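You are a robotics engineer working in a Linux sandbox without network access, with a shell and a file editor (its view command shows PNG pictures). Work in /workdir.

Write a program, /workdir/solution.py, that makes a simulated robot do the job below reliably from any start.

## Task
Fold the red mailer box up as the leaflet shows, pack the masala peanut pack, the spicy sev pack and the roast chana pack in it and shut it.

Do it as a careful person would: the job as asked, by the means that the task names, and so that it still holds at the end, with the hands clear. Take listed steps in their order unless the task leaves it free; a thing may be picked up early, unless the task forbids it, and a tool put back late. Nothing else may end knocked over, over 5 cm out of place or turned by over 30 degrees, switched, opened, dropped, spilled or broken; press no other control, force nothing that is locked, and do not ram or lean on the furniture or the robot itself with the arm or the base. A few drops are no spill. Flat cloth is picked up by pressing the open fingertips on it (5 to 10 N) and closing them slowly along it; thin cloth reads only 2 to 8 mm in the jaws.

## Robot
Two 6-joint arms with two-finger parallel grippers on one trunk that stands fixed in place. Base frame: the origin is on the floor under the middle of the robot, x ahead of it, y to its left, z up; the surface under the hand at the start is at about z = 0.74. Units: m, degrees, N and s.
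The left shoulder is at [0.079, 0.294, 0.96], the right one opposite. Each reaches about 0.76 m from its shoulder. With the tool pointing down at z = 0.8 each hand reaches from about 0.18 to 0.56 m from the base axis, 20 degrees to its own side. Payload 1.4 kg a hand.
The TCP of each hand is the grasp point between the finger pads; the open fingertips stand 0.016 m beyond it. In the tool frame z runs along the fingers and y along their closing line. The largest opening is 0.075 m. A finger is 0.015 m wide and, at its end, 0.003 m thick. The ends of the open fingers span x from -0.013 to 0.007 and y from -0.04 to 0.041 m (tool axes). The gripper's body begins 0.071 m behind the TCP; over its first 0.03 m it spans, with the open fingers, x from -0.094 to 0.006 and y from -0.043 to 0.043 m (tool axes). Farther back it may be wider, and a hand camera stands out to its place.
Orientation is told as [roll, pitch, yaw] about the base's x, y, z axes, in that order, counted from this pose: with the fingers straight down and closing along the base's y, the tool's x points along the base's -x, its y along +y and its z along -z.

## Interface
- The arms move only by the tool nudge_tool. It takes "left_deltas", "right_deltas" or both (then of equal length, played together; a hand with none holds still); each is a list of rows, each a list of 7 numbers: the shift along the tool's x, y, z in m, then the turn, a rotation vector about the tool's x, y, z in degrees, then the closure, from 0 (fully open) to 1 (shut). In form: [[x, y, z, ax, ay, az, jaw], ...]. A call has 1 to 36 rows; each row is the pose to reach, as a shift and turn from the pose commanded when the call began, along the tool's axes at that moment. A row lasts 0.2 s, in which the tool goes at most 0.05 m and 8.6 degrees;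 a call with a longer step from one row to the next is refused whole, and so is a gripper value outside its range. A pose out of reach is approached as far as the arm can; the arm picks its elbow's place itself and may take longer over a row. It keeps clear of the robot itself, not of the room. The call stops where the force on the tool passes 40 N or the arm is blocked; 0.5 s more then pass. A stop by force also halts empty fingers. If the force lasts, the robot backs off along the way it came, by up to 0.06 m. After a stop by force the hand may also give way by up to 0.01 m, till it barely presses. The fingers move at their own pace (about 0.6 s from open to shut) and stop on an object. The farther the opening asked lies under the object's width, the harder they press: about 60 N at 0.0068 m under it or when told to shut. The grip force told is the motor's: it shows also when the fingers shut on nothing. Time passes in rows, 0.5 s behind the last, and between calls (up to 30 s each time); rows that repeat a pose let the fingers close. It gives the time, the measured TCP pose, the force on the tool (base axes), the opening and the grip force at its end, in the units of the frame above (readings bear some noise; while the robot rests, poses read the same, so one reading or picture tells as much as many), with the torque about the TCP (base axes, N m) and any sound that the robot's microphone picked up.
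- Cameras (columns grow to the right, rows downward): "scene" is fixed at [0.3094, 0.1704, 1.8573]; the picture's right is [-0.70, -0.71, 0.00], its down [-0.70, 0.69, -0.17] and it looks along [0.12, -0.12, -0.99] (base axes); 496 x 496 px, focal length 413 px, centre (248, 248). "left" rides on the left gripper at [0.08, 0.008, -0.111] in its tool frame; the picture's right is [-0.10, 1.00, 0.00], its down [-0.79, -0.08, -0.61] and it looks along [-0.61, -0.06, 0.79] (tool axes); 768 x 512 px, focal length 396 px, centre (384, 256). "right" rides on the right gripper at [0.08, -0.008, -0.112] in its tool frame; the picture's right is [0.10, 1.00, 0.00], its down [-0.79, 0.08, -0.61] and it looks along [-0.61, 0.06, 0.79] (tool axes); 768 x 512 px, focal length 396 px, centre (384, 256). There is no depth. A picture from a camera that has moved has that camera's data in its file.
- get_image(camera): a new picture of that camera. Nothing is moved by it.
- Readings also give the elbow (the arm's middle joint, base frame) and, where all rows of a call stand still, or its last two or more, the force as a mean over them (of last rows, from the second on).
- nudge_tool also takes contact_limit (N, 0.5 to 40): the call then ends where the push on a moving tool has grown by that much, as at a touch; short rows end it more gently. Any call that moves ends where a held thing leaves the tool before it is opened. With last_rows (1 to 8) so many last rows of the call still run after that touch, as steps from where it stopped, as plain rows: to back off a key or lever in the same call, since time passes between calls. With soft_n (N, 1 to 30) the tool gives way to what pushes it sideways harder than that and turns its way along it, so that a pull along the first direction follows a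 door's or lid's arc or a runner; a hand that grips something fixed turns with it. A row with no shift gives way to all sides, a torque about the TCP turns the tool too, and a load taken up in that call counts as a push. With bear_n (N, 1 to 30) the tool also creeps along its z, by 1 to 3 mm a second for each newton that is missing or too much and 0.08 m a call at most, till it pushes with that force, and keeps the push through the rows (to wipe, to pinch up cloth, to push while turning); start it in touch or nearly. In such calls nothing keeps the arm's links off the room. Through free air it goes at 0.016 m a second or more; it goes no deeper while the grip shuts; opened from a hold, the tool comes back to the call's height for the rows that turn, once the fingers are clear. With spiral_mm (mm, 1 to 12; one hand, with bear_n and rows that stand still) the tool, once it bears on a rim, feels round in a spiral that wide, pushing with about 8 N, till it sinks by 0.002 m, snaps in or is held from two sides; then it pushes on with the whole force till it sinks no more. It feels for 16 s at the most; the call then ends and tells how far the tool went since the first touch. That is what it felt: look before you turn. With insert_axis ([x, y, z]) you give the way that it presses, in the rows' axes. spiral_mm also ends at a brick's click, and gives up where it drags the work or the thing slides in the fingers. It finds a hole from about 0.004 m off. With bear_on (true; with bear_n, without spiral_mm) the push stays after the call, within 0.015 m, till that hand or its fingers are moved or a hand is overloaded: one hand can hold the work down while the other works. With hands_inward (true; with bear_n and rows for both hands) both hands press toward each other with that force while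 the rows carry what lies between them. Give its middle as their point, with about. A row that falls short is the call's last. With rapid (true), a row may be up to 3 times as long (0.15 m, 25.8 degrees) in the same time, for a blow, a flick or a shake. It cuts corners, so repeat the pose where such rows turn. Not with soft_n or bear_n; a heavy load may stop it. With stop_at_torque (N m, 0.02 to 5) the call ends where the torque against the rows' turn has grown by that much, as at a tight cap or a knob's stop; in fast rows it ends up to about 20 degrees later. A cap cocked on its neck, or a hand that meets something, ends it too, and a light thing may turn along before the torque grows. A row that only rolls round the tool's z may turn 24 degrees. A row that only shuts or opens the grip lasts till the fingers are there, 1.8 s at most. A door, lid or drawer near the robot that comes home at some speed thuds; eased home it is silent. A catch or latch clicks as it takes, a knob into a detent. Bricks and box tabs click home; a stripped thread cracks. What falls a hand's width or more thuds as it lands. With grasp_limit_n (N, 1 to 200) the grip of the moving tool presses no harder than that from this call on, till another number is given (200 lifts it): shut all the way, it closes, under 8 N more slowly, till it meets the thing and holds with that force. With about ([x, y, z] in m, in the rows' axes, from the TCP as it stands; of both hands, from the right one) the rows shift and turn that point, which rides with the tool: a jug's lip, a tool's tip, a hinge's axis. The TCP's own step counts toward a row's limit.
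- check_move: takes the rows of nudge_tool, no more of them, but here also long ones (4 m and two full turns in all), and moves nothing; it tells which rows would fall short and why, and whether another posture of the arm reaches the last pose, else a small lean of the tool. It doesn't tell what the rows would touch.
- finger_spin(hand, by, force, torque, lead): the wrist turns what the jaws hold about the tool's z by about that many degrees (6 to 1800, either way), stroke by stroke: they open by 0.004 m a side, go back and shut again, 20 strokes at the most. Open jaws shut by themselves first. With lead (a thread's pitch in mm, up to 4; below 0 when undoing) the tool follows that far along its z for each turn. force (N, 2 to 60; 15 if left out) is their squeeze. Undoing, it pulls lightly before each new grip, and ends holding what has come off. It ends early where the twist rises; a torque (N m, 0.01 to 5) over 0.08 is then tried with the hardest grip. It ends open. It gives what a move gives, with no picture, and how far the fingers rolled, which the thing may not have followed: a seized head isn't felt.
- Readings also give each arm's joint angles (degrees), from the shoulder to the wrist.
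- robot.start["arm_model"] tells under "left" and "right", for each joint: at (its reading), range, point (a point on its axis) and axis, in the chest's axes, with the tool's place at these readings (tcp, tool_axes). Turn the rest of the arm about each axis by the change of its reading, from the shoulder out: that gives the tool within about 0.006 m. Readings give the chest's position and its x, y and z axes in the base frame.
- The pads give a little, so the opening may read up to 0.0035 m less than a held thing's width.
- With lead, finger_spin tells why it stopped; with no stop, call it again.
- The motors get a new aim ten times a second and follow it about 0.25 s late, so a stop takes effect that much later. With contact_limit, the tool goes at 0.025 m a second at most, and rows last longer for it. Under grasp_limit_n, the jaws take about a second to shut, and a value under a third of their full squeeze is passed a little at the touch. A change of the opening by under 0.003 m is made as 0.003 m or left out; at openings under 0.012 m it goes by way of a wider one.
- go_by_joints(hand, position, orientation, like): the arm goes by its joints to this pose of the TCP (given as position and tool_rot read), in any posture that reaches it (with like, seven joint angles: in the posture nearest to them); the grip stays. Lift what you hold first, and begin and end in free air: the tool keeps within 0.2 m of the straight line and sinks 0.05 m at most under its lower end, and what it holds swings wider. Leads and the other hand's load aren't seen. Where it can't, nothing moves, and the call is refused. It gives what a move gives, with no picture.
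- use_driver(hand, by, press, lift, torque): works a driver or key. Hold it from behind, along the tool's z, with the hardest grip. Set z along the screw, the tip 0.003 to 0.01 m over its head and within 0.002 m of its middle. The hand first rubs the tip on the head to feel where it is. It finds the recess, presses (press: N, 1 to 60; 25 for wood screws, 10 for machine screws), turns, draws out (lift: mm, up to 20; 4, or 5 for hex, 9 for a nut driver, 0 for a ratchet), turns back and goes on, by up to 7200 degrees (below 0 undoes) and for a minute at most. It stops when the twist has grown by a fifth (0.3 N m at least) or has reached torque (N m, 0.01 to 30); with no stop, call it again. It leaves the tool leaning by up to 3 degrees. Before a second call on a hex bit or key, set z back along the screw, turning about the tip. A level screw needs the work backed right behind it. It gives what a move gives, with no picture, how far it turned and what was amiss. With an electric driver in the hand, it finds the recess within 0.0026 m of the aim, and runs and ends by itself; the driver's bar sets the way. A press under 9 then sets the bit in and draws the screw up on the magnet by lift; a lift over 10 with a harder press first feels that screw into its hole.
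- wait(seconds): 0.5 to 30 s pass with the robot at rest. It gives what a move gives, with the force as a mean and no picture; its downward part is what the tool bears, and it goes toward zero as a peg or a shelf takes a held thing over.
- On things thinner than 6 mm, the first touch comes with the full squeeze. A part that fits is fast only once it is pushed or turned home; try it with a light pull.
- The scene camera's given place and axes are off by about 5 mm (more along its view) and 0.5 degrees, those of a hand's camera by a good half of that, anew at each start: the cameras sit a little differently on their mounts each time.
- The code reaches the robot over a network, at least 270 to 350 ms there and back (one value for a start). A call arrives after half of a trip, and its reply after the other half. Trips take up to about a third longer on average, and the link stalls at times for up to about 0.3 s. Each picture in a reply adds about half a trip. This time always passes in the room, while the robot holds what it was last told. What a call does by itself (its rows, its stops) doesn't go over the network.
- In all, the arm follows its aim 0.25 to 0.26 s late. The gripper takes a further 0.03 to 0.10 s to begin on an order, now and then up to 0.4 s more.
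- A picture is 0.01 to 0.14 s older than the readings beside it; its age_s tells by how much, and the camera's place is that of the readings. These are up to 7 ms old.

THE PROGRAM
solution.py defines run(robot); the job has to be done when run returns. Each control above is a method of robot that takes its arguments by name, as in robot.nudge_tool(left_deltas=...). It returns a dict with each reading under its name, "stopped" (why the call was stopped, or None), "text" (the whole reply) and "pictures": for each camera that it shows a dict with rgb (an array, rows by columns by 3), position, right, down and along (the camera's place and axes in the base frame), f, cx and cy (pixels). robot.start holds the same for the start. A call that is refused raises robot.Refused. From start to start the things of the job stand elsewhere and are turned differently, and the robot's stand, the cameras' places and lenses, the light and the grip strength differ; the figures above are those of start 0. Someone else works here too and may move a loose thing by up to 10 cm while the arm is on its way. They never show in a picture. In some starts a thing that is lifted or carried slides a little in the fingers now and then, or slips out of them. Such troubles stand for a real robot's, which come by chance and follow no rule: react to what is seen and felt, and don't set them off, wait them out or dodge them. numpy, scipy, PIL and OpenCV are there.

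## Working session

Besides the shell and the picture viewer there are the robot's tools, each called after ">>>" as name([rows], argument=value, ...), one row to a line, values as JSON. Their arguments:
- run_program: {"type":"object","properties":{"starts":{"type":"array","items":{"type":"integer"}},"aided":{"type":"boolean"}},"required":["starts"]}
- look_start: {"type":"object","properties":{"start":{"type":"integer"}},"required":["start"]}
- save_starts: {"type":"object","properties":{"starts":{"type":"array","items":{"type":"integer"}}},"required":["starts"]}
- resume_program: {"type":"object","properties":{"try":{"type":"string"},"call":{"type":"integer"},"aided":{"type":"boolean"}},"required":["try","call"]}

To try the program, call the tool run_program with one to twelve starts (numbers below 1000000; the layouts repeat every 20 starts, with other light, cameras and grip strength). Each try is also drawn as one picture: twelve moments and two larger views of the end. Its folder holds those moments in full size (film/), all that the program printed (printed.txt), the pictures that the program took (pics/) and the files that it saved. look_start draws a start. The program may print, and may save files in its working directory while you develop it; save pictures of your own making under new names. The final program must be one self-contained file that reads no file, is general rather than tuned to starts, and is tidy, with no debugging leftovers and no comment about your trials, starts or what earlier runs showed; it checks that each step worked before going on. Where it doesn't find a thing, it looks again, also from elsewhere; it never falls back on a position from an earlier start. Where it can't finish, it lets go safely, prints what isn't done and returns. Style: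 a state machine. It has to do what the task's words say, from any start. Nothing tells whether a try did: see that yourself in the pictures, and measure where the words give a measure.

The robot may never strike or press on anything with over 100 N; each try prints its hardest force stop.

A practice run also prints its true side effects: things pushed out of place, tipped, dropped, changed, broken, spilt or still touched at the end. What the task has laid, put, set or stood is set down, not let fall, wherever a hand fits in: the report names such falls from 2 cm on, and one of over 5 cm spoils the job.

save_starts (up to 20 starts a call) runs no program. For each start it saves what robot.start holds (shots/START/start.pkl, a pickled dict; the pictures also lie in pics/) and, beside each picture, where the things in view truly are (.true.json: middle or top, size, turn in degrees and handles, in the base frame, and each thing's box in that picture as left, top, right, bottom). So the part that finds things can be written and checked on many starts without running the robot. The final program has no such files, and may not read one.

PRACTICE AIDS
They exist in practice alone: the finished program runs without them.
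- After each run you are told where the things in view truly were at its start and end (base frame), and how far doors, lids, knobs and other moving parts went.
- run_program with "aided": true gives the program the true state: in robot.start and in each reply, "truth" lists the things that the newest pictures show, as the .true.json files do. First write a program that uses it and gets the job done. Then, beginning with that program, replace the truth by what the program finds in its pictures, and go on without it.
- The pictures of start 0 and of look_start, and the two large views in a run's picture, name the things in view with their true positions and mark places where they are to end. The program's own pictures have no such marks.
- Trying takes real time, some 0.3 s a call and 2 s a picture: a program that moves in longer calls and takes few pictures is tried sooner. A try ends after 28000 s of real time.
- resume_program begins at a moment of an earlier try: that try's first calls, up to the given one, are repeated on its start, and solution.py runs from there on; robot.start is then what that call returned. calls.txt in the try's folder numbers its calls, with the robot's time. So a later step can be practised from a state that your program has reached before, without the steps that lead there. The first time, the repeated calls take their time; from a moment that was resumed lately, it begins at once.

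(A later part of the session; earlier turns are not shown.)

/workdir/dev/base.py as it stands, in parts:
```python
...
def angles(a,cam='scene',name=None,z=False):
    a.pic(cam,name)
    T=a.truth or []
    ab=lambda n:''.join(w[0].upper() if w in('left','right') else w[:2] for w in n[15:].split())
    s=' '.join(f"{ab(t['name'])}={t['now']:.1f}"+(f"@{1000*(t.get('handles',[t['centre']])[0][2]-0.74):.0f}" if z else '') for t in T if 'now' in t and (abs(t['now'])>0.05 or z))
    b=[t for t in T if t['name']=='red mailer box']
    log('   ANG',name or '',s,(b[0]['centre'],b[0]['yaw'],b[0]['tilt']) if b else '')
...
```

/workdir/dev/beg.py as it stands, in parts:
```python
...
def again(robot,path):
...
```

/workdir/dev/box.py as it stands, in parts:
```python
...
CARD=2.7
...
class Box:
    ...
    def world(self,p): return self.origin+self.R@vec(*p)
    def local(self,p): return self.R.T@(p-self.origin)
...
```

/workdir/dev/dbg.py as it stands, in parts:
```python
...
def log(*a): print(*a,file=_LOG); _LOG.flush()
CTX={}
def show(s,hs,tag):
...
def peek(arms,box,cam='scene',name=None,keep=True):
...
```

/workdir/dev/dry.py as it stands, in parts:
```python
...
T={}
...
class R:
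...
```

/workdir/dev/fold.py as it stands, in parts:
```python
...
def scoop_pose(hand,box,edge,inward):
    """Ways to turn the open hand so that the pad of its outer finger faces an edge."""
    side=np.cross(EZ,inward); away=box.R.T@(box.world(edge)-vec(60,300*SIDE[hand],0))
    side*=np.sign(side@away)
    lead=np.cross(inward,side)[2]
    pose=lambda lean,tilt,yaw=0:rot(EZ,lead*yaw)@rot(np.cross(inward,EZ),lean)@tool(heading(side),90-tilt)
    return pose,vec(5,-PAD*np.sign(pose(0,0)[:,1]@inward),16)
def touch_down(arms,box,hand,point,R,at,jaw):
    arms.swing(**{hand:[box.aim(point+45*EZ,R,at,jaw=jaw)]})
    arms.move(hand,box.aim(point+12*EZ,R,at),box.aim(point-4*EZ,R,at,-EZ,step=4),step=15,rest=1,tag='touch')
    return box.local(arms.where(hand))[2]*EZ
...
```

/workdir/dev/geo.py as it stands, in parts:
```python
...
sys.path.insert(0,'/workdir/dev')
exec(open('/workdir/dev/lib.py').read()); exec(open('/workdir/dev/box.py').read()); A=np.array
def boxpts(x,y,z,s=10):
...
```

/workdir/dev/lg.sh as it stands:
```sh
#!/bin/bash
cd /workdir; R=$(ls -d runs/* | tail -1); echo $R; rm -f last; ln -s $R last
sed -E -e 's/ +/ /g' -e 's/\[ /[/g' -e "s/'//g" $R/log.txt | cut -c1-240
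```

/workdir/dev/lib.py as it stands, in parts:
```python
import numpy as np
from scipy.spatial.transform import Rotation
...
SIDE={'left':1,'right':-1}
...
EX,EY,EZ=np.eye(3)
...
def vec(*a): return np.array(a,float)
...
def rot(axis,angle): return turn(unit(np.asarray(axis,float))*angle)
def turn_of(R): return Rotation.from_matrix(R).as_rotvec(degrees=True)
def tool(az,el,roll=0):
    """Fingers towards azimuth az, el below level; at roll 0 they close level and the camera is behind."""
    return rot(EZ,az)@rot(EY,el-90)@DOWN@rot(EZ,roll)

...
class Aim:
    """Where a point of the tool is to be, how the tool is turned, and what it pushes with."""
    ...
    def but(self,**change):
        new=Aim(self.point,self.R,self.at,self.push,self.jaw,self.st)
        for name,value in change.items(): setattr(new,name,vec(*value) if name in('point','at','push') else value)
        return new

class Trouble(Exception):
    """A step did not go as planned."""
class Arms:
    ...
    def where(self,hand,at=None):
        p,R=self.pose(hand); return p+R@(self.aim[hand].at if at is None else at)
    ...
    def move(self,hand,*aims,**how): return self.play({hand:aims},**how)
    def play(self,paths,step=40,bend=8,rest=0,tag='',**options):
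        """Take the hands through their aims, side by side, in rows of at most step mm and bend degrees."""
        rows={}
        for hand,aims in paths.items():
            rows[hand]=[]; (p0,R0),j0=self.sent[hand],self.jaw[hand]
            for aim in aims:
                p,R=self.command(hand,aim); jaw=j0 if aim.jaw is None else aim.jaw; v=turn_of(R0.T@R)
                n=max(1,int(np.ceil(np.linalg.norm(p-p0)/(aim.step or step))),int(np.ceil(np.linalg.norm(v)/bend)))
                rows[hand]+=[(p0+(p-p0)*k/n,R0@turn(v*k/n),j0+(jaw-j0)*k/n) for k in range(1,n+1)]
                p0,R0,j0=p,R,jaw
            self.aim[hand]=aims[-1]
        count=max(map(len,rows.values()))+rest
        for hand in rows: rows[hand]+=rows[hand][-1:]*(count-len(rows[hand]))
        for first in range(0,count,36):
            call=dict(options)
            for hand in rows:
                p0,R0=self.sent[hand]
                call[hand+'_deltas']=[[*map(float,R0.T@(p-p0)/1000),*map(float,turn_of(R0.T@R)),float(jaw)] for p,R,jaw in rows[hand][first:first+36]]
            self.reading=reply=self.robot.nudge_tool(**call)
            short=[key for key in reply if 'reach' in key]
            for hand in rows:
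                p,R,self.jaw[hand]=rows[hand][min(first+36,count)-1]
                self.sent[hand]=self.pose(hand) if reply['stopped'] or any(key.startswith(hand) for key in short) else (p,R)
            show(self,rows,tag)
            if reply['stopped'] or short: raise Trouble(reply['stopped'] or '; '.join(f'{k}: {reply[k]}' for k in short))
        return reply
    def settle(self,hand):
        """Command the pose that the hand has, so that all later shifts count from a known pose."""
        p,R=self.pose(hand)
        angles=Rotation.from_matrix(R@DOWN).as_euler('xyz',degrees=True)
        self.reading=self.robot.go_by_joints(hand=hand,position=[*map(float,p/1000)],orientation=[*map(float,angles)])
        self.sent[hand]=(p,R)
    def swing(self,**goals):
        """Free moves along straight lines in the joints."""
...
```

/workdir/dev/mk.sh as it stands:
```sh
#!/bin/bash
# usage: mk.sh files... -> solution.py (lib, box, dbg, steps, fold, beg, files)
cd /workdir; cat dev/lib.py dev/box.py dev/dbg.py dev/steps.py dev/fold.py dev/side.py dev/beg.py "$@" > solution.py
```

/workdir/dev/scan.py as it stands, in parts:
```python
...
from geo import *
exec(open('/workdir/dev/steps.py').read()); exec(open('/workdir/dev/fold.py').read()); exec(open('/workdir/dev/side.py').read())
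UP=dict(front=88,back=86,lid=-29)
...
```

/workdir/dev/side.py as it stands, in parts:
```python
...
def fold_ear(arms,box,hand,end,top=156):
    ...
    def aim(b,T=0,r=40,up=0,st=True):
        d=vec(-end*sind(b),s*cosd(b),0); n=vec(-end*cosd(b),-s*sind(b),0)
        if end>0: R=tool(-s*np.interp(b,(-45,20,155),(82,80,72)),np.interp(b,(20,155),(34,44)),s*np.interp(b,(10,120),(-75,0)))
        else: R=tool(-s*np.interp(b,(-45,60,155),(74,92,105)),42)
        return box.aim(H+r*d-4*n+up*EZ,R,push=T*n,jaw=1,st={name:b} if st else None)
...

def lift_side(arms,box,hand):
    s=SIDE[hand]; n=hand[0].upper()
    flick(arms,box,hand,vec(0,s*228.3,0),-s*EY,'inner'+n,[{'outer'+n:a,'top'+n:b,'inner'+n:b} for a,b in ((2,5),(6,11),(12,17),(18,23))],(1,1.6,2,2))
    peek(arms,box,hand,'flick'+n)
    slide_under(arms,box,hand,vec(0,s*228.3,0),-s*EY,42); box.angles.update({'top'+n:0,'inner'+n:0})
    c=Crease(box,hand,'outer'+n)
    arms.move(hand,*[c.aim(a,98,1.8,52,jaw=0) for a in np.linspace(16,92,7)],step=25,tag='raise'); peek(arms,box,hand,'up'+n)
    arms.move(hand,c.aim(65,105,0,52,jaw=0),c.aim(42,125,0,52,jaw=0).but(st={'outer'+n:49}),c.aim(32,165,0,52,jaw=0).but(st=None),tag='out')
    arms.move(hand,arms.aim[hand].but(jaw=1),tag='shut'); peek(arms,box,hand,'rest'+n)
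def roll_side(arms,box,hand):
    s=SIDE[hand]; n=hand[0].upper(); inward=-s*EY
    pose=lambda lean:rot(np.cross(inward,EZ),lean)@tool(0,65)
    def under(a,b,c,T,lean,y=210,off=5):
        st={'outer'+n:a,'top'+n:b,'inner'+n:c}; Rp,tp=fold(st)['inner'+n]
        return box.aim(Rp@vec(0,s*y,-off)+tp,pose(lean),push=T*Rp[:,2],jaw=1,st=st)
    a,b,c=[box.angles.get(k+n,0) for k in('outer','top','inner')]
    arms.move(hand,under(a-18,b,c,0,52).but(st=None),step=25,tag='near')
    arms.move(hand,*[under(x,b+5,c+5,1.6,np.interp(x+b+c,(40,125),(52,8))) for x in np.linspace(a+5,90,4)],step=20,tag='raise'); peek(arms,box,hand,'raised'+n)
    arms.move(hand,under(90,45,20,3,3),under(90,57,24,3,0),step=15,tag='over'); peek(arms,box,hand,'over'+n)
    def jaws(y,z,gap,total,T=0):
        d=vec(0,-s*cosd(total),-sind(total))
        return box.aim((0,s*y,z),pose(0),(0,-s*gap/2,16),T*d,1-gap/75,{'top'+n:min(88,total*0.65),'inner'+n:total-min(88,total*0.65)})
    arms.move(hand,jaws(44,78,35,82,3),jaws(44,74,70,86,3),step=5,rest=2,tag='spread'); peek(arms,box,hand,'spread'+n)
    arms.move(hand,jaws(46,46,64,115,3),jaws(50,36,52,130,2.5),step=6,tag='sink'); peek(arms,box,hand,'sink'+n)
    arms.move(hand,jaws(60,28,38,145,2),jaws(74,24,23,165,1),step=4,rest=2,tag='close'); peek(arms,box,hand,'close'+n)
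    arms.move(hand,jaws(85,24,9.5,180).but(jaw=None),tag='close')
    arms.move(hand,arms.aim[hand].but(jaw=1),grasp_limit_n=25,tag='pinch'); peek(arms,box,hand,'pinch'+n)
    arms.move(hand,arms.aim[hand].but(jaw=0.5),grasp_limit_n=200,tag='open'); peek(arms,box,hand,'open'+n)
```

```bash
cd /workdir
cat > dev/b2.py <<'E'
CTX['mute']=('release','down','press','shove','touch','away','see')
def trial(arms,box,hand,lean,tilt,yaw,N,X=0,down=1.5,T=0.5,h=(8,18)):
    edge=vec(X,228.3,0); inward=-EY
    pose,at=scoop_pose(hand,box,edge,inward); R=pose(lean,tilt,yaw)
    log('TRIAL',lean,tilt,yaw,N,down,T,h)
    level=touch_down(arms,box,hand,edge-14*inward,R,at,0)
    arms.move(hand,box.aim(edge+level,R,at,N*inward-down*EZ),step=7,tag='seat')
    met=box.local(arms.where(hand))
    arms.move(hand,*[box.aim(met+z*EZ,R,at,N*inward+T*EZ) for z in h],step=40,tag='lift')
    a=peek(arms,box,hand,keep=False); log('   ',level[2].round(1),{k:a.get(k) for k in('outerL','topL','innerL')})
    arms.move(hand,box.aim(edge+25*EZ-25*inward,R,at),tag='away')
def run(robot):
    arms,box=again(robot,'056_start0/fearL_left')
    arms.swing(left=[box.aim((0,260,90),tool(-60,60))])
    for k in ((10,24,13,8),(10,24,13,5),(10,24,13,3.5),(0,24,13,6),(20,24,13,6),(10,10,13,6),(10,24,25,6),(10,24,0,6)):
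        trial(arms,box,'left',*k)
E
dev/mk.sh dev/b2.py; python3 dev/dry.py 0 | sort | uniq | head
```

```text
(no output)
```

>>> resume_program(try="056_start0", call=111, aided=true)

```text
start 0: the program ran to its end; ended at 294 s after 49 calls; force stops 0; side effects: gift is still touched; picture: runs/057_start0/film.png
truly, at the start (base frame, m): red mailer box middle [0.424, 0.196, 0.741], turned -102.0 degrees; masala peanut pack middle [0.352, -0.226, 0.757], turned -77.0 degrees; red mailer box inside top [0.427, 0.195, 0.743], turned -102.0 degrees; spicy sev pack middle [0.426, -0.205, 0.757], turned -74.0 degrees; roast chana pack middle [0.499, -0.184, 0.757], turned -71.0 degrees; red mailer box front wall middle [0.337, 0.214, 0.741], turned to 0.0 degrees (shut 90.0, open 0.0); red mailer box right front ear middle [0.314, 0.101, 0.741], turned to -0.0 degrees (shut 90.0, open 0.0); red mailer box right outer wall middle [0.398, 0.072, 0.741], turned to -0.0 degrees (shut 90.0, open 0.0); red mailer box left front ear middle [0.361, 0.326, 0.741], turned to -0.0 degrees (shut 90.0, open 0.0); red mailer box right wall top middle [0.391, 0.037, 0.741], turned to 0.0 degrees (shut 90.0, open 0.0); red mailer box back wall middle [0.511, 0.178, 0.741], turned to -0.0 degrees (shut 90.0, open 0.0); red mailer box left outer wall middle [0.449, 0.319, 0.741], turned to -0.0 degrees (shut 90.0, open 0.0); red mailer box right back ear middle [0.486, 0.065, 0.741], turned to 0.0 degrees (shut 90.0, open 0.0); red mailer box right inner wall middle [0.384, 0.003, 0.741], turned to 0.0 degrees (shut 90.0, open 0.0); red mailer box left wall top middle [0.456, 0.354, 0.741], turned to 0.0 degrees (shut 90.0, open 0.0); red mailer box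 left back ear middle [0.533, 0.291, 0.741], turned to 0.0 degrees (shut 90.0, open 0.0)
truly, at the end (base frame, m): red mailer box middle [0.402, 0.173, 0.741], turned -75.0 degrees; masala peanut pack middle [0.352, -0.226, 0.757], turned -77.0 degrees; red mailer box inside top [0.406, 0.174, 0.743], turned -75.0 degrees; spicy sev pack middle [0.426, -0.205, 0.757], turned -74.0 degrees; roast chana pack middle [0.499, -0.184, 0.757], turned -71.0 degrees; red mailer box left inner wall middle [0.352, 0.364, 0.742], turned to 0.7 degrees (shut 90.0, open 0.0); red mailer box right outer wall middle [0.434, 0.051, 0.742], turned to 0.0 degrees (shut 90.0, open 0.0); red mailer box left wall top middle [0.361, 0.33, 0.742], turned to 0.6 degrees (shut 90.0, open 0.0); red mailer box right front ear middle [0.359, 0.046, 0.769], turned to -25.3 degrees (shut 90.0, open 0.0); red mailer box front wall middle [0.34, 0.157, 0.773], turned to 77.1 degrees (shut 90.0, open 0.0); red mailer box back wall middle [0.462, 0.189, 0.774], turned to 79.8 degrees (shut 90.0, open 0.0); red mailer box right back ear middle [0.503, 0.085, 0.77], turned to -33.6 degrees (shut 90.0, open 0.0); red mailer box left outer wall middle [0.37, 0.295, 0.741], turned to -0.0 degrees (shut 90.0, open 0.0); red mailer box left front ear middle [0.34, 0.253, 0.777], turned to 83.9 degrees (shut 90.0, open 0.0); red mailer box left back ear middle [0.415, 0.271, 0.777], turned to 87.0 degrees (shut 90.0, open 0.0); red mailer box right inner wall middle [0.452, -0.017, 0.742], turned to 0.0 degrees (shut 90.0, open 0.0)
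truly, parts that move: red mailer box front wall turns from 90 (shut) to 0 (open) degrees: 0 at the start, 0 to 79.5 on the way, 77.1 at the end; red mailer box right front ear turns from 90 (shut) to 0 (open) degrees: -0 at the start, -25.3 to -0 on the way, -25.3 at the end; red mailer box right outer wall turns from 90 (shut) to 0 (open) degrees: -0 at the start, -0 to -0 on the way, 0 at the end; red mailer box left front ear turns from 90 (shut) to 0 (open) degrees: -0 at the start, -25.3 to 159.5 on the way, 83.9 at the end; red mailer box right wall top turns from 90 (shut) to 0 (open) degrees: 0 at the start, 0 to 0.1 on the way, 0.1 at the end; red mailer box back wall turns from 90 (shut) to 0 (open) degrees: -0 at the start, -0 to 85.8 on the way, 79.8 at the end; red mailer box left outer wall turns from 90 (shut) to 0 (open) degrees: -0 at the start, -0 to 5 on the way, -0 at the end; red mailer box right back ear turns from 90 (shut) to 0 (open) degrees: 0 at the start, -33.7 to 0 on the way, -33.6 at the end
```

```bash
cd /workdir; dev/lg.sh
```

```text
runs/057_start0
TRIAL 10 24 13 8 1.5 0.5 (8, 18)
t228 seat l at[-0.1 226.7 3.3] e[-0.1 -1.6 0.7] F[0.5 -7.4 -2.6] w75.0
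t229 lift l at[0.2 225.3 21. ] e[0.3 -1.3 -0.4] F[-0.5 -7.7 1.5] w75.0
 2.6 {outerL: 2.5, topL: 5.2, innerL: 5.0}
TRIAL 10 24 13 5 1.5 0.5 (8, 18)
t237 seat l at[-1.4 227.6 3.3] e[-1.4 -0.7 0.6] F[0.7 -4.6 -3. ] w75.0
t238 lift l at[-1.2 226.5 20.4] e[0.1 -1.2 -0.9] F[-0.8 -4.9 2.3] w75.0
 2.7 {outerL: 4.0, topL: 3.9, innerL: 3.6}
TRIAL 10 24 13 3.5 1.5 0.5 (8, 18)
t245 seat l at[-1. 228.5 3.3] e[-1. 0.2 0.7] F[0.7 -3.4 -3.1] w74.9
t246 lift l at[-0.6 227.3 21.3] e[0.4 -1.2 0. ] F[-0.5 -3.3 1.1] w74.9
 2.6 {outerL: 5.0, topL: 3.4, innerL: 3.1}
TRIAL 0 24 13 6 1.5 0.5 (8, 18)
t254 seat l at[-0.5 226.6 3.2] e[-0.5 -1.7 0.1] F[0. -5.4 -0.4] w75.0
t255 lift l at[-0.1 225.6 20.9] e[0.4 -1. -0.4] F[-0.5 -5.9 1.6] w75.0
 3.1 {outerL: 3.4, topL: 4.3, innerL: 3.9}
TRIAL 20 24 13 6 1.5 0.5 (8, 18)
t263 seat l at[-1.8 227.8 3.2] e[-1.8 -0.5 0.4] F[1.2 -5.9 -4.2] w75.0
t265 lift l at[-1.3 226.3 21.3] e[0.5 -1.4 0.2] F[-0.3 -5.7 0.9] w75.0
 2.7 {outerL: 3.0, topL: 5.3, innerL: 5.0}
TRIAL 10 10 13 6 1.5 0.5 (8, 18)
t272 seat l at[0.9 226.9 1.2] e[0.9 -1.4 0.3] F[0. -5.4 -1.7] w75.0
t274 lift l at[1. 226.2 17.8] e[0.1 -0.7 -1.4] F[-0.4 -5.7 2.1] w75.0
 0.8 {outerL: 4.0, topL: 3.7, innerL: 3.4}
TRIAL 10 24 25 6 1.5 0.5 (8, 18)
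t282 seat l at[-0.9 227.5 3.3] e[-0.9 -0.8 0.4] F[0.4 -5.6 -2.3] w75.0
t283 lift l at[-0.4 226.2 20.3] e[0.5 -1.3 -1. ] F[-0.7 -5.6 2.6] w75.0
 2.9 {outerL: 3.8, topL: 4.3, innerL: 4.0}
TRIAL 10 24 0 6 1.5 0.5 (8, 18)
t291 seat l at[-1.8 226.2 3.3] e[-1.8 -2.1 0.6] F[1. -5.3 -3.5] w75.0
t292 lift l at[-1.5 225.1 20.7] e[0.2 -1.1 -0.6] F[-0.6 -5.7 1.7] w75.0
 2.6 {outerL: 3.7, topL: 4.4, innerL: 4.1}
```

```bash
cd /workdir
python3 - <<'E'
s=open('/workdir/dev/side.py').read()
a=s.index("def lift_side"); b=s.index("def roll_side")
s=s[:a]+'''def grab_front(arms,box,hand,Y,angle=82,force=15):
    s=SIDE[hand]; wall=rot(EY,angle-90); R=wall@tool(-90*s,68); at=lambda h:vec(-56.4,Y,CARD/2)+wall@vec(0,0,h)
    arms.swing(**{hand:[box.aim(at(120),R,jaw=0.3)]})
    arms.move(hand,box.aim(at(80),R),box.aim(at(32),R),step=20,tag='down')
    arms.move(hand,arms.aim[hand].but(jaw=1),grasp_limit_n=30,tag='pinch')
    arms.move(hand,arms.aim[hand].but(point=arms.where(hand),push=(0,0,-force)),step=12,tag='lean')
def tilted(box,aim,s,by):
    """The aim, turned with the box about its bottom edge opposite the side s."""
    pivot=box.world((0,-s*93.2,0)); R=rot(box.R@EX,s*by)
    return aim.but(point=pivot+R@(aim.point-pivot),R=R@aim.R,push=(0,0,0))
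'''+s[b:]
s=s.replace("def roll_side(arms,box,hand):","def roll_side(arms,box,hand,holder):")
s=s.replace("""    a,b,c=[box.angles.get(k+n,0) for k in('outer','top','inner')]
    arms.move(hand,under(a-18,b,c,0,52).but(st=None),step=25,tag='near')
""","""    held=arms.aim[holder]
    arms.swing(**{hand:[box.aim((0,s*275,70),pose(52),jaw=1)]})
    arms.move(holder,tilted(box,held,s,0),tilted(box,held,s,13),step=15,tag='tilt'); peek(arms,box,hand,'tilt'+n,keep=False)
    arms.move(hand,box.aim((0,s*255,22),pose(52)),box.aim((0,s*200,22),pose(52)),step=20,tag='under')
    arms.move(holder,tilted(box,held,s,0),held,step=15,tag='flat'); peek(arms,box,hand,'flat'+n,keep=False); a,b,c=20,3,3
""").replace("np.linspace(a+5,90,4)","np.linspace(a+5,90,6)")
open('/workdir/dev/side.py','w').write(s)
E
cat > dev/b2.py <<'E'
CTX['mute']=('touch','seat','release','down','press','shove')
def run(robot):
    arms,box=again(robot,'056_start0/turned_left')
    arms.swing(left=[Aim((400,440,880),tool(-60,60))])
    grab_front(arms,box,'right',-50); peek(arms,box,'right','held')
    fold_ear(arms,box,'left',1); fold_ear(arms,box,'left',-1)
    roll_side(arms,box,'left','right')
E
grep turned runs/056_start0/log.txt | cut -c1-30; dev/mk.sh dev/b2.py; python3 dev/dry.py 0
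```

```text
  SEE turned #94 {'front': 79.
0 pinch r.f23-front:0
0 lean r.f23-front:0
0 swing r.f23-front:0
0 near r.f23-front:0 l.body-wingL:1 l.f38-bearL:1
0 ear r.f23-front:0 l.f19-bearL:0
0 out l.f19-bearL:0 r.f23-front:0
0 swing r.f23-front:0
0 near r.f23-front:0 l.f27-fearL:4 CHEST13
0 ear r.f23-front:0 l.f23-fearL:0
0 out l.f23-fearL:0 r.f23-front:0
0 swing r.f23-front:0 CHEST8
0 tilt r.f23-front:0 r.f38-fearR:7
0 under r.f38-fearR:7
0 flat r.f23-front:0
0 raise l.f19-innerL:0 r.f23-front:0
0 over r.f23-front:0 GAP(2, 'body', 'body')
0 spread r.f23-front:0 GAP(10, 'body', 'body')
0 sink r.f23-front:0 l.f38-outerL:7 GAP(25, 'body', 'body')
0 close r.f23-front:0 l.f50-outerL:2 l.f50-topL:4 l.f27-bearL:4 l.f46-fearL:4
0 close r.f23-front:0 l.f50-innerL:7 l.f50-outerL:7 l.f54-topL:8
0 pinch l.f50-innerL:0 l.f50-outerL:0 l.f50-topL:0 r.f23-front:0 l.f42-fearL:0 l.f23-bearL:0
0 open r.f23-front:0
```

```bash
cd /workdir; sed -i 's/R=wall@tool(-90\*s,68)/R=wall@tool(-90*s,56)/; s/under(90,45,20,3,3),under(90,57,24,3,0)/under(90,45,20,3,10),under(90,57,24,3,10)/; s/(40,125),(52,8)/(40,125),(52,12)/' dev/side.py
python3 - <<'E'
s=open('/workdir/dev/side.py').read()
s=s.replace("box.aim((0,s*y,z),pose(0),","box.aim((0,s*y,z),pose(np.interp(total,(85,145),(8,0))),")
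s=s.replace("box.aim((0,s*275,70),pose(52),jaw=1)","box.aim((20,s*275,70),pose(52),jaw=1)")
open('/workdir/dev/side.py','w').write(s)
E
sed -i "s/'right',-50/'right',-55/" dev/b2.py; dev/mk.sh dev/b2.py; python3 dev/dry.py 0 | sed 's/r.f2.-front:0//' | tail -12
```

```text
0 swing  r.f46-fearR:6
0 tilt  r.f38-fearR:0
0 under r.f38-fearR:0
0 flat  r.f46-fearR:6
0 raise l.f19-innerL:0  r.f46-fearR:6
0 over  r.f46-fearR:6
0 spread  r.f46-fearR:6
0 sink  r.f46-fearR:6 l.f31-outerL:7
0 close  l.f50-outerL:2 l.f50-topL:4 l.f27-bearL:4 l.f46-fearL:4 r.f46-fearR:6
0 close  r.f46-fearR:6 l.f50-innerL:7 l.f50-outerL:7 l.f54-topL:8
0 pinch l.f50-innerL:0 l.f50-outerL:0 l.f50-topL:0  l.f42-fearL:0 l.f23-bearL:0
0 open  r.f46-fearR:6
```

>>> resume_program(try="056_start0", call=94, aided=true)

```text
start 0: the program crashed; ended at 244 s after 31 calls; force stops 1, the hardest at 41 N; side effects: gift front is still touched; gift left inner is still touched; picture: runs/058_start0/film.png
truly, at the start (base frame, m): red mailer box middle [0.424, 0.196, 0.741], turned -102.0 degrees; masala peanut pack middle [0.352, -0.226, 0.757], turned -77.0 degrees; red mailer box inside top [0.427, 0.195, 0.743], turned -102.0 degrees; spicy sev pack middle [0.426, -0.205, 0.757], turned -74.0 degrees; roast chana pack middle [0.499, -0.184, 0.757], turned -71.0 degrees; red mailer box front wall middle [0.337, 0.214, 0.741], turned to 0.0 degrees (shut 90.0, open 0.0); red mailer box right front ear middle [0.314, 0.101, 0.741], turned to -0.0 degrees (shut 90.0, open 0.0); red mailer box right outer wall middle [0.398, 0.072, 0.741], turned to -0.0 degrees (shut 90.0, open 0.0); red mailer box left front ear middle [0.361, 0.326, 0.741], turned to -0.0 degrees (shut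 90.0, open 0.0); red mailer box right wall top middle [0.391, 0.037, 0.741], turned to 0.0 degrees (shut 90.0, open 0.0); red mailer box back wall middle [0.511, 0.178, 0.741], turned to -0.0 degrees (shut 90.0, open 0.0); red mailer box left outer wall middle [0.449, 0.319, 0.741], turned to -0.0 degrees (shut 90.0, open 0.0); red mailer box right back ear middle [0.486, 0.065, 0.741], turned to 0.0 degrees (shut 90.0, open 0.0); red mailer box right inner wall middle [0.384, 0.003, 0.741], turned to 0.0 degrees (shut 90.0, open 0.0); red mailer box left wall top middle [0.456, 0.354, 0.741], turned to 0.0 degrees (shut 90.0, open 0.0); red mailer box left back ear middle [0.533, 0.291, 0.741], turned to 0.0 degrees (shut 90.0, open 0.0)
truly, at the end (base frame, m): red mailer box middle [0.403, 0.173, 0.742], turned -73.0 degrees; masala peanut pack middle [0.352, -0.226, 0.757], turned -77.0 degrees; red mailer box inside top [0.407, 0.174, 0.743], turned -73.0 degrees; spicy sev pack middle [0.426, -0.205, 0.757], turned -74.0 degrees; roast chana pack middle [0.499, -0.184, 0.757], turned -71.0 degrees; red mailer box left inner wall middle [0.385, 0.235, 0.812], turned to 7.4 degrees (shut 90.0, open 0.0); red mailer box left wall top middle [0.375, 0.268, 0.807], turned to 82.3 degrees (shut 90.0, open 0.0); red mailer box right front ear middle [0.365, 0.045, 0.77], turned to -28.3 degrees (shut 90.0, open 0.0); red mailer box front wall middle [0.344, 0.155, 0.773], turned to 79.3 degrees (shut 90.0, open 0.0); red mailer box left outer wall middle [0.375, 0.267, 0.774], turned to 82.0 degrees (shut 90.0, open 0.0); red mailer box left front ear middle [0.341, 0.249, 0.777], turned to 87.5 degrees (shut 90.0, open 0.0); red mailer box left back ear middle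 [0.413, 0.271, 0.777], turned to 87.5 degrees (shut 90.0, open 0.0); red mailer box right outer wall middle [0.44, 0.053, 0.742], turned to 0.6 degrees (shut 90.0, open 0.0); red mailer box back wall middle [0.463, 0.191, 0.774], turned to 79.5 degrees (shut 90.0, open 0.0); red mailer box left lid wing middle [0.472, 0.305, 0.848], turned to 0.0 degrees (shut 90.0, open 0.0); red mailer box lid middle [0.502, 0.203, 0.848], turned to -29.3 degrees (shut 90.0, open 0.0)
truly, parts that move: red mailer box front wall turns from 90 (shut) to 0 (open) degrees: 0 at the start, 0 to 79.5 on the way, 79.3 at the end; red mailer box right front ear turns from 90 (shut) to 0 (open) degrees: -0 at the start, -28.3 to -0 on the way, -28.3 at the end; red mailer box right outer wall turns from 90 (shut) to 0 (open) degrees: -0 at the start, -0.1 to 5.8 on the way, 0.6 at the end; red mailer box left front ear turns from 90 (shut) to 0 (open) degrees: -0 at the start, -25.5 to 159.7 on the way, 87.5 at the end; red mailer box right wall top turns from 90 (shut) to 0 (open) degrees: 0 at the start, 0 to 2.7 on the way, 1.3 at the end; red mailer box back wall turns from 90 (shut) to 0 (open) degrees: -0 at the start, -0 to 85.8 on the way, 79.5 at the end; red mailer box left outer wall turns from 90 (shut) to 0 (open) degrees: -0 at the start, -0 to 92.9 on the way, 82 at the end; red mailer box right back ear turns from 90 (shut) to 0 (open) degrees: 0 at the start, -33.7 to 0 on the way, -31.2 at the end
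Traceback (most recent call last):
  File "solution.py", line 467, in run
    roll_side(arms,box,'left','right')
    ~~~~~~~~~^^^^^^^^^^^^^^^^^^^^^^^^^
  File "solution.py", line 439, in roll_side
    arms.move(hand,jaws(46,46,64,115,3),jaws(50,36,52,130,2.5),step=6,tag='sink'); peek(arms,box,hand,'sink'+n)
    ~~~~~~~~~^^^^^^^^^^^^^^^^^^^^^^^^^^^^^^^^^^^^^^^^^^^^^^^^^^^^^^^^^^^^^^^^^^^^
  File "solution.py", line 105, in move
    def move(self,hand,*aims,**how): return self.play({hand:aims},**how)
                                            ~~~~~~~~~^^^^^^^^^^^^^^^^^^^
  File "solution.py", line 130, in play
    if reply['stopped'] or short: raise Trouble(reply['stopped'] or '; '.join(f'{k}: {reply[k]}' for k in short))
                                  ^^^^^^^^^^^^^^^^^^^^^^^^^^^^^^^^^^^^^^^^^^^^^^^^^^^^^^^^^^^^^^^^^^^^^^^^^^^^^^^
<run_path>.Trouble: stopped in row 7 (left hand): the force on the tool passed its limit at 41 N (the readings are from after the stop); the commanded pose is now the measured one
```

```bash
cd /workdir; dev/lg.sh
```

```text
runs/058_start0
t193 pinch r at[-60.6 -53.7 35.1] e[0.3 1.3 2. ] F[0.2 0.2 -0.4] w2.4
t196 lean r at[-63.9 -56.8 31.3] e[-3.4 -3.1 -3.8] F[-0.2 -0.1 -14.2] w2.4
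 SEE held #100 {fearR: -25.4, front: 78.6, back: 79.7, bearR: -33.2, fearL: -25.5, wingR: 0.6} ([0.402, 0.176, 0.742], 17.0, 0)
t201 near l at[105.1 101. 19. ] e[-0.5 1.3 -3. ] F[0.2 -0.3 0.3] w0.0
t206 ear l at[46.7 53.6 28.7] e[10.2 -1.3 6.7] F[1.5 -1.4 -1.8] w0.0
 SEE bearLmax #104 {bearL: 164.7, fearR: -25.4, front: 78.8, back: 78.0, lid: -29.4, fearL: -25.5} ([0.402, 0.176, 0.742], 17.0, 0)
t209 out l at[-23.9 141.5 45.8] e[-0. 0.7 -1.2] F[-0.1 0. 0.4] w0.0
 SEE bearL #106 {fearR: -25.4, front: 78.8, fearL: -25.5, bearL: 87.1, back: 78.2} ([0.402, 0.176, 0.742], 17.0, 0)
t213 near l at[-97.2 115.6 23.9] e[1.8 -0.8 1.9] F[0.6 -1.2 -2.3] w0.0
t217 ear l at[-46.5 53.4 21.6] e[-10. -1.5 -0.4] F[-0.8 -0. 0.1] w0.0
 SEE fearLmax #110 {fearL: 159.7, fearR: -25.4, front: 78.8, bearL: 87.1, back: 78.2, bearR: -33.1} ([0.402, 0.176, 0.742], 17.0, 0)
t220 out l at[22.8 139.9 48.2] e[-1. -0.8 1.2] F[-0.1 0.1 -0.1] w0.0
 SEE fearL #112 {fearR: -25.4, front: 78.8, bearL: 87.1, fearL: 84.4, back: 78.2} ([0.402, 0.176, 0.742], 17.0, 0)
t226 tilt r at[-62.3 -62.1 49.4] e[1.9 0.9 6.5] F[1. 1.6 -1.6] w2.4
 SEE tiltL #115 {fearR: -27.9, front: 79.0, outerR: 5.8, topR: 2.7, back: 78.2, bearR: -31.2, fearL: 84.4, innerR: 2.3} ([0.405, 0.174, 0.767], 18.0, 11)
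t229 under l at[-0.3 200.6 21.5] e[-0.3 0.6 -0.5] F[0.4 -0.4 -0.3] w0.0
t232 flat r at[-69.3 -59.1 31.3] e[-5.1 -5. -3.8] F[0.2 0.4 -15.2] w2.4
 SEE flatL #118 {innerL: 6.9, topL: 7.6, fearR: -28.3, front: 79.5, outerL: 13.2, outerR: 0.7, fearL: 84.4, topR: 1.3, bearL: 87.0, back: 78.0, bearR: -31.2} ([0.403, 0.172, 0.742], 16.0, 0)
t235 raise l at[-1. 84. 117.4] e[-1. -2. -0.7] F[-0.5 -0.4 0.1] w0.0
 SEE raisedL #120 {innerL: 6.0, fearR: -28.3, topL: 6.8, front: 79.5, outerL: 89.4, fearL: 89.4, outerR: 0.7, topR: 1.3, back: 78.0, lid: -29.3} ([0.403, 0.172, 0.742], 16.0, 0)
t238 over l at[-1.8 51.2 81.8] e[-1.8 7.1 -1.7] F[0.3 -1.7 -3.8] w0.0
 SEE overL #122 {innerL: 12.5, topL: 62.3, fearR: -28.3, front: 79.5, outerL: 92.9, fearL: 105.6, outerR: 0.7, back: 78.1, lid: -29.3, topR: 1.3} ([0.403, 0.172, 0.742], 16.0, 0)
t241 spread l at[-0.9 21.3 89.5] e[-0.9 -22.7 15.5] F[2.9 1.4 -8. ] w69.2
 SEE spreadL #124 {innerL: 10.0, topL: 84.7, fearR: -28.3, front: 79.3, fearL: 86.4, outerL: 77.9, outerR: 0.6, back: 79.3, lid: -29.3, topR: 1.3} ([0.403, 0.172, 0.741], 16.0, 0)
t244 sink l at[-0.8 31.6 81.1] e[-0.8 -18.4 45.1] F[0. 0. 0.] w51.9
 {stopped: stopped in row 7 (left hand): the force on the tool passed its limit at 41 N (the readings are from after the stop); the commanded pose is now the measured one, stops so far: 1, the hardest at 41 N, stopped in row 7 (left hand): 
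```

```bash
cd /workdir; python3 - <<'E'
s=open('/workdir/dev/side.py').read()
s=s.replace("def under(a,b,c,T,lean,y=210,off=5):","def under(a,b,c,T,lean,gap=0,y=210,off=5):")
s=s.replace("pose(lean),push=T*Rp[:,2],jaw=1,st=st)","pose(lean),(0,-s*gap/2,16),T*Rp[:,2],1-gap/75,st)")
s=s.replace("np.interp(x+b+c,(40,125),(52,12)))","np.interp(x,(30,90),(52,15)),np.interp(x,(55,90),(0,75)))")
s=s.replace("under(90,45,20,3,10),under(90,57,24,3,10)","under(90,25,12,2.5,8,75),under(90,45,13,2.5,3,75),under(90,65,14,2.5,0,75)")
s=s.replace("pose(np.interp(total,(85,145),(8,0)))","pose(0)")
s=s.replace("""    arms.move(hand,jaws(44,78,35,82,3),jaws(44,74,70,86,3),step=5,rest=2,tag='spread'); peek(arms,box,hand,'spread'+n)
    arms.move(hand,jaws(46,46,64,115,3),jaws(50,36,52,130,2.5),step=6,tag='sink')""","""    arms.move(hand,jaws(43,68,75,90,2.5),jaws(44,52,72,110,2.5),step=8,tag='spread'); peek(arms,box,hand,'spread'+n)
    arms.move(hand,jaws(46,46,56,117,2.5),jaws(51,36,47,130,2.5),step=4,tag='sink')""")
open('/workdir/dev/side.py','w').write(s)
E
cat > dev/b2.py <<'E'
CTX['mute']=('touch','seat','release','down','press','shove','tilt','flat','under')
def run(robot):
    arms,box=again(robot,'058_start0/fearL_left')
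    roll_side(arms,box,'left','right')
E
dev/mk.sh dev/b2.py; python3 dev/dry.py 0 | sed 's/r.f2.-front:0//' | tail -8
```

```text
0 raise l.f19-innerL:0 r.f38-front:0 r.f46-fearR:7
0 over r.f38-front:0 r.f46-fearR:7
0 spread r.f38-front:0 r.f46-fearR:7
0 sink r.f38-front:0 l.f27-fearL:2 l.f38-outerL:3 l.f38-topL:5 r.f46-fearR:7
0 close r.f38-front:0 l.f42-fearL:1 l.f50-outerL:2 l.f27-bearL:3 l.f50-topL:4 r.f46-fearR:7
0 close r.f38-front:0 l.f42-fearL:5 l.f50-innerL:7 l.f50-outerL:7 r.f46-fearR:7 l.f27-bearL:8
0 pinch l.f42-fearL:0 l.f50-innerL:0 l.f50-outerL:0 l.f50-topL:0 r.f38-front:0 l.f23-bearL:1
0 open r.f38-front:0 r.f46-fearR:7
```

>>> resume_program(try="058_start0", call=112, aided=true)

```text
start 0: the program crashed; ended at 246 s after 15 calls; force stops 0; side effects: gift front is still touched; gift left side is still touched; gift left inner is still touched; picture: runs/059_start0/film.png
truly, at the start (base frame, m): red mailer box middle [0.424, 0.196, 0.741], turned -102.0 degrees; masala peanut pack middle [0.352, -0.226, 0.757], turned -77.0 degrees; red mailer box inside top [0.427, 0.195, 0.743], turned -102.0 degrees; spicy sev pack middle [0.426, -0.205, 0.757], turned -74.0 degrees; roast chana pack middle [0.499, -0.184, 0.757], turned -71.0 degrees; red mailer box front wall middle [0.337, 0.214, 0.741], turned to 0.0 degrees (shut 90.0, open 0.0); red mailer box right front ear middle [0.314, 0.101, 0.741], turned to -0.0 degrees (shut 90.0, open 0.0); red mailer box right outer wall middle [0.398, 0.072, 0.741], turned to -0.0 degrees (shut 90.0, open 0.0); red mailer box left front ear middle [0.361, 0.326, 0.741], turned to -0.0 degrees (shut 90.0, open 0.0); red mailer box right wall top middle [0.391, 0.037, 0.741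], turned to 0.0 degrees (shut 90.0, open 0.0); red mailer box back wall middle [0.511, 0.178, 0.741], turned to -0.0 degrees (shut 90.0, open 0.0); red mailer box left outer wall middle [0.449, 0.319, 0.741], turned to -0.0 degrees (shut 90.0, open 0.0); red mailer box right back ear middle [0.486, 0.065, 0.741], turned to 0.0 degrees (shut 90.0, open 0.0); red mailer box right inner wall middle [0.384, 0.003, 0.741], turned to 0.0 degrees (shut 90.0, open 0.0); red mailer box left wall top middle [0.456, 0.354, 0.741], turned to 0.0 degrees (shut 90.0, open 0.0); red mailer box left back ear middle [0.533, 0.291, 0.741], turned to 0.0 degrees (shut 90.0, open 0.0)
truly, at the end (base frame, m): red mailer box middle [0.403, 0.173, 0.742], turned -73.0 degrees; masala peanut pack middle [0.352, -0.226, 0.757], turned -77.0 degrees; red mailer box inside top [0.407, 0.174, 0.743], turned -73.0 degrees; spicy sev pack middle [0.426, -0.205, 0.757], turned -74.0 degrees; roast chana pack middle [0.499, -0.184, 0.757], turned -71.0 degrees; red mailer box left inner wall middle [0.381, 0.248, 0.78], turned to 102.0 degrees (shut 90.0, open 0.0); red mailer box left outer wall middle [0.376, 0.263, 0.774], turned to 89.2 degrees (shut 90.0, open 0.0); red mailer box left wall top middle [0.377, 0.26, 0.808], turned to 61.0 degrees (shut 90.0, open 0.0); red mailer box left front ear middle [0.341, 0.249, 0.777], turned to 89.3 degrees (shut 90.0, open 0.0); red mailer box left back ear middle [0.413, 0.27, 0.777], turned to 89.3 degrees (shut 90.0, open 0.0); red mailer box right front ear middle [0.365, 0.045, 0.77], turned to -28.3 degrees (shut 90.0, open 0.0); red mailer box front wall middle [0.344, 0.155, 0.773], turned to 79.7 degrees (shut 90.0, open 0.0); red mailer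 box right outer wall middle [0.44, 0.053, 0.742], turned to 0.7 degrees (shut 90.0, open 0.0); red mailer box back wall middle [0.463, 0.191, 0.774], turned to 79.7 degrees (shut 90.0, open 0.0); red mailer box left lid wing middle [0.472, 0.304, 0.848], turned to 0.0 degrees (shut 90.0, open 0.0); red mailer box right wall top middle [0.45, 0.018, 0.742], turned to 1.3 degrees (shut 90.0, open 0.0)
truly, parts that move: red mailer box front wall turns from 90 (shut) to 0 (open) degrees: 0 at the start, 0 to 79.7 on the way, 79.7 at the end; red mailer box right front ear turns from 90 (shut) to 0 (open) degrees: -0 at the start, -28.3 to -0 on the way, -28.3 at the end; red mailer box right outer wall turns from 90 (shut) to 0 (open) degrees: -0 at the start, -0.1 to 5.8 on the way, 0.7 at the end; red mailer box left front ear turns from 90 (shut) to 0 (open) degrees: -0 at the start, -25.5 to 159.7 on the way, 89.3 at the end; red mailer box right wall top turns from 90 (shut) to 0 (open) degrees: 0 at the start, 0 to 2.7 on the way, 1.3 at the end; red mailer box back wall turns from 90 (shut) to 0 (open) degrees: -0 at the start, -0 to 79.8 on the way, 79.7 at the end; red mailer box left outer wall turns from 90 (shut) to 0 (open) degrees: -0 at the start, -0 to 91.6 on the way, 89.2 at the end; red mailer box right back ear turns from 90 (shut) to 0 (open) degrees: 0 at the start, -33.7 to 0 on the way, -31.2 at the end
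Traceback (most recent call last):
  File "solution.py", line 464, in run
    roll_side(arms,box,'left','right')
    ~~~~~~~~~^^^^^^^^^^^^^^^^^^^^^^^^^
  File "solution.py", line 440, in roll_side
    arms.move(hand,jaws(60,28,38,145,2),jaws(74,24,23,165,1),step=4,rest=2,tag='close'); peek(arms,box,hand,'close'+n)
    ~~~~~~~~~^^^^^^^^^^^^^^^^^^^^^^^^^^^^^^^^^^^^^^^^^^^^^^^^^^^^^^^^^^^^^^^^^^^^^^^^^^
  File "solution.py", line 105, in move
    def move(self,hand,*aims,**how): return self.play({hand:aims},**how)
                                            ~~~~~~~~~^^^^^^^^^^^^^^^^^^^
  File "solution.py", line 130, in play
    if reply['stopped'] or short: raise Trouble(reply['stopped'] or '; '.join(f'{k}: {reply[k]}' for k in short))
                                  ^^^^^^^^^^^^^^^^^^^^^^^^^^^^^^^^^^^^^^^^^^^^^^^^^^^^^^^^^^^^^^^^^^^^^^^^^^^^^^^
<run_path>.Trouble: stopped in row 6 (left hand): the held thing left the tool; the commanded pose is now the measured one
```

```bash
cd /workdir; dev/lg.sh
```

```text
runs/059_start0
 SEE tiltL #115 {fearR: -27.9, front: 79.0, outerR: 5.8, topR: 2.7, back: 78.2, bearR: -31.2, fearL: 84.4, innerR: 2.3} ([0.405, 0.174, 0.767], 18.0, 11)
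 SEE flatL #118 {innerL: 6.9, topL: 7.7, fearR: -28.3, front: 79.7, outerL: 13.5, outerR: 0.7, fearL: 84.4, bearL: 87.0, topR: 1.3, back: 78.0, bearR: -31.2} ([0.403, 0.173, 0.742], 17.0, 0)
t235 raise l at[-0.5 82.2 119.6] e[-0.5 -3.8 1.5] F[-0.1 -0.6 -0.5] w74.8
 SEE raisedL #120 {innerL: 6.4, fearR: -28.3, front: 79.6, topL: 7.1, outerL: 90.4, fearL: 90.0, bearL: 90.0, outerR: 0.7, topR: 1.3, back: 78.1} ([0.403, 0.173, 0.742], 17.0, 0)
t238 over l at[-1. 44.2 85. ] e[-1. 0. 0.9] F[0.3 -0.5 -3.5] w74.8
 SEE overL #122 {topL: 61.1, innerL: 13.6, fearR: -28.3, front: 79.6, outerL: 91.6, fearL: 97.7, bearL: 98.0, outerR: 0.7, back: 78.3, topR: 1.3} ([0.403, 0.173, 0.742], 17.0, 0)
t240 spread l at[-0.9 48.1 53.4] e[-0.9 4.1 1.4] F[1. -0.5 -5.3] w71.8
 SEE spreadL #124 {topL: 69.5, innerL: 48.8, outerL: 90.2, fearL: 95.4, bearL: 95.8, fearR: -28.3, front: 79.5, outerR: 0.7, back: 79.1, topR: 1.3} ([0.403, 0.173, 0.741], 17.0, 0)
t243 sink l at[-0.3 54.6 36.9] e[-0.3 3.6 0.9] F[0.8 0.6 -4.1] w46.9
 SEE sinkL #126 {innerL: 72.2, outerL: 88.1, topL: 67.5, fearL: 89.1, bearL: 89.0, fearR: -28.3, front: 79.5, outerR: 0.7, back: 79.2, topR: 1.3} ([0.403, 0.173, 0.741], 17.0, 0)
t246 close l at[0.9 72.6 30.5] e[0.9 -1.4 6.5] F[0. 0. 0.] w22.3
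 {stopped: stopped in row 6 (left hand): the held thing left the tool; the commanded pose is now the measured one, stopped in row 6 (left hand): the held thing left the tool; the commanded pose is now the measured one}
```

```bash
cd /workdir; python3 - <<'E'
s=open('/workdir/dev/lib.py').read()
a=s.index("        for first in range(0,count,36):"); b=s.index("    def settle")
s=s[:a]+'''        first=0
        while first<count:
            call=dict(options); last=min(first+36,count)
            for hand in rows:
                p0,R0=self.sent[hand]; call[hand+'_deltas']=[]
                for p,R,jaw in rows[hand][first:last]:
                    call[hand+'_deltas'].append([*map(float,R0.T@(p-p0)/1000),*map(float,turn_of(R0.T@R)),float(jaw)])
            self.reading=reply=self.robot.nudge_tool(**call)
            short=[key for key in reply if 'reach' in key]
            for hand in rows:
                p,R,self.jaw[hand]=rows[hand][last-1]
                self.sent[hand]=self.pose(hand) if reply['stopped'] or any(key.startswith(hand) for key in short) else (p,R)
            show(self,rows,tag)
            if loose and reply['stopped'] and 'left the tool' in reply['stopped']:
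                last=first+int(re.search(r'row (\\d+)',reply['stopped'])[1])
            elif reply['stopped'] or short: raise Trouble(reply['stopped'] or '; '.join(f'{k}: {reply[k]}' for k in short))
            first=last
        return reply
'''+s[b:]
s=s.replace("rest=0,tag='',**options","rest=0,tag='',loose=False,**options").replace("import numpy as np","import re\n\nimport numpy as np")
open('/workdir/dev/lib.py','w').write(s)
s=open('/workdir/dev/side.py').read()
s=s.replace("step=4,rest=2,tag='close')","step=4,rest=2,loose=True,tag='close')").replace(".but(jaw=None),tag='close')",".but(jaw=None),loose=True,tag='close')").replace("step=4,tag='sink'","step=4,loose=True,tag='sink'")
s=s.replace("""    arms.move(hand,arms.aim[hand].but(jaw=0.5),grasp_limit_n=200,tag='open'); peek(arms,box,hand,'open'+n)
""","")
open('/workdir/dev/side.py','w').write(s)
E
cat >> dev/b2.py <<'E'
    a=arms.aim['left']
    arms.move('left',a.but(point=arms.where('left'),push=(0,0,-8)),step=6,loose=True,tag='push'); peek(arms,box,'left','push8')
    arms.move('left',a.but(point=arms.where('left'),push=(0,0,-18)),step=6,loose=True,tag='push'); peek(arms,box,'left','push18')
    arms.move('left',a.but(point=arms.where('left'),push=(0,0,0)),step=10,loose=True,tag='push')
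    arms.move('left',arms.aim['left'].but(jaw=0.5),grasp_limit_n=200,tag='open'); peek(arms,box,'left','openL')
    arms.move('left',arms.aim['left'].but(point=box.world((-20,85,110))),tag='up'); peek(arms,box,'left','upL'); peek(arms,box,'right','upL')
E
dev/mk.sh dev/b2.py; python3 dev/dry.py 0 | tail -1
```

```text
0 up r.f38-front:0 r.f46-fearR:7
```

>>> resume_program(try="058_start0", call=112, aided=true)

```text
start 0: the program ran to its end; ended at 261 s after 29 calls; force stops 0; side effects: gift front is still touched; picture: runs/060_start0/film.png
truly, at the start (base frame, m): red mailer box middle [0.424, 0.196, 0.741], turned -102.0 degrees; masala peanut pack middle [0.352, -0.226, 0.757], turned -77.0 degrees; red mailer box inside top [0.427, 0.195, 0.743], turned -102.0 degrees; spicy sev pack middle [0.426, -0.205, 0.757], turned -74.0 degrees; roast chana pack middle [0.499, -0.184, 0.757], turned -71.0 degrees; red mailer box front wall middle [0.337, 0.214, 0.741], turned to 0.0 degrees (shut 90.0, open 0.0); red mailer box right front ear middle [0.314, 0.101, 0.741], turned to -0.0 degrees (shut 90.0, open 0.0); red mailer box right outer wall middle [0.398, 0.072, 0.741], turned to -0.0 degrees (shut 90.0, open 0.0); red mailer box left front ear middle [0.361, 0.326, 0.741], turned to -0.0 degrees (shut 90.0, open 0.0); red mailer box right wall top middle [0.391, 0.037, 0.741], turned to 0.0 degrees (shut 90.0, open 0.0); red mailer box back wall middle [0.511, 0.178, 0.741], turned to -0.0 degrees (shut 90.0, open 0.0); red mailer box left outer wall middle [0.449, 0.319, 0.741], turned to -0.0 degrees (shut 90.0, open 0.0); red mailer box right back ear middle [0.486, 0.065, 0.741], turned to 0.0 degrees (shut 90.0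, open 0.0); red mailer box right inner wall middle [0.384, 0.003, 0.741], turned to 0.0 degrees (shut 90.0, open 0.0); red mailer box left wall top middle [0.456, 0.354, 0.741], turned to 0.0 degrees (shut 90.0, open 0.0); red mailer box left back ear middle [0.533, 0.291, 0.741], turned to 0.0 degrees (shut 90.0, open 0.0)
truly, at the end (base frame, m): red mailer box middle [0.4, 0.175, 0.742], turned -73.0 degrees; masala peanut pack middle [0.352, -0.226, 0.757], turned -77.0 degrees; red mailer box inside top [0.404, 0.177, 0.743], turned -73.0 degrees; spicy sev pack middle [0.426, -0.205, 0.757], turned -74.0 degrees; roast chana pack middle [0.499, -0.184, 0.757], turned -71.0 degrees; red mailer box left inner wall middle [0.369, 0.275, 0.811], turned to 71.4 degrees (shut 90.0, open 0.0); red mailer box right front ear middle [0.364, 0.046, 0.77], turned to -28.3 degrees (shut 90.0, open 0.0); red mailer box front wall middle [0.341, 0.157, 0.774], turned to 79.8 degrees (shut 90.0, open 0.0); red mailer box left wall top middle [0.36, 0.303, 0.796], turned to 36.7 degrees (shut 90.0, open 0.0); red mailer box left front ear middle [0.337, 0.252, 0.777], turned to 84.4 degrees (shut 90.0, open 0.0); red mailer box left outer wall middle [0.366, 0.284, 0.768], turned to 51.1 degrees (shut 90.0, open 0.0); red mailer box left back ear middle [0.408, 0.273, 0.777], turned to 87.1 degrees (shut 90.0, open 0.0); red mailer box right outer wall middle [0.438, 0.055, 0.742], turned to 0.6 degrees (shut 90.0, open 0.0); red mailer box left lid wing middle [0.465, 0.307, 0.849], turned to 0.0 degrees (shut 90.0, open 0.0); red mailer box right wall top middle [0.449, 0.021, 0.742], turned to 1.3 degrees (shut 90.0, open 0.0); red mailer box back wall middle [0.459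, 0.194, 0.774], turned to 80.8 degrees (shut 90.0, open 0.0)
truly, parts that move: red mailer box front wall turns from 90 (shut) to 0 (open) degrees: 0 at the start, 0 to 80.9 on the way, 79.8 at the end; red mailer box right front ear turns from 90 (shut) to 0 (open) degrees: -0 at the start, -28.3 to -0 on the way, -28.3 at the end; red mailer box right outer wall turns from 90 (shut) to 0 (open) degrees: -0 at the start, -0 to 5.8 on the way, 0.6 at the end; red mailer box left front ear turns from 90 (shut) to 0 (open) degrees: -0 at the start, -0 to 99 on the way, 84.4 at the end; red mailer box right wall top turns from 90 (shut) to 0 (open) degrees: 0 at the start, 0 to 2.7 on the way, 1.3 at the end; red mailer box back wall turns from 90 (shut) to 0 (open) degrees: -0 at the start, -0 to 81.1 on the way, 80.8 at the end; red mailer box left outer wall turns from 90 (shut) to 0 (open) degrees: -0 at the start, -0 to 91.8 on the way, 51.1 at the end; red mailer box right back ear turns from 90 (shut) to 0 (open) degrees: 0 at the start, -33.1 to 0 on the way, -31.2 at the end
```

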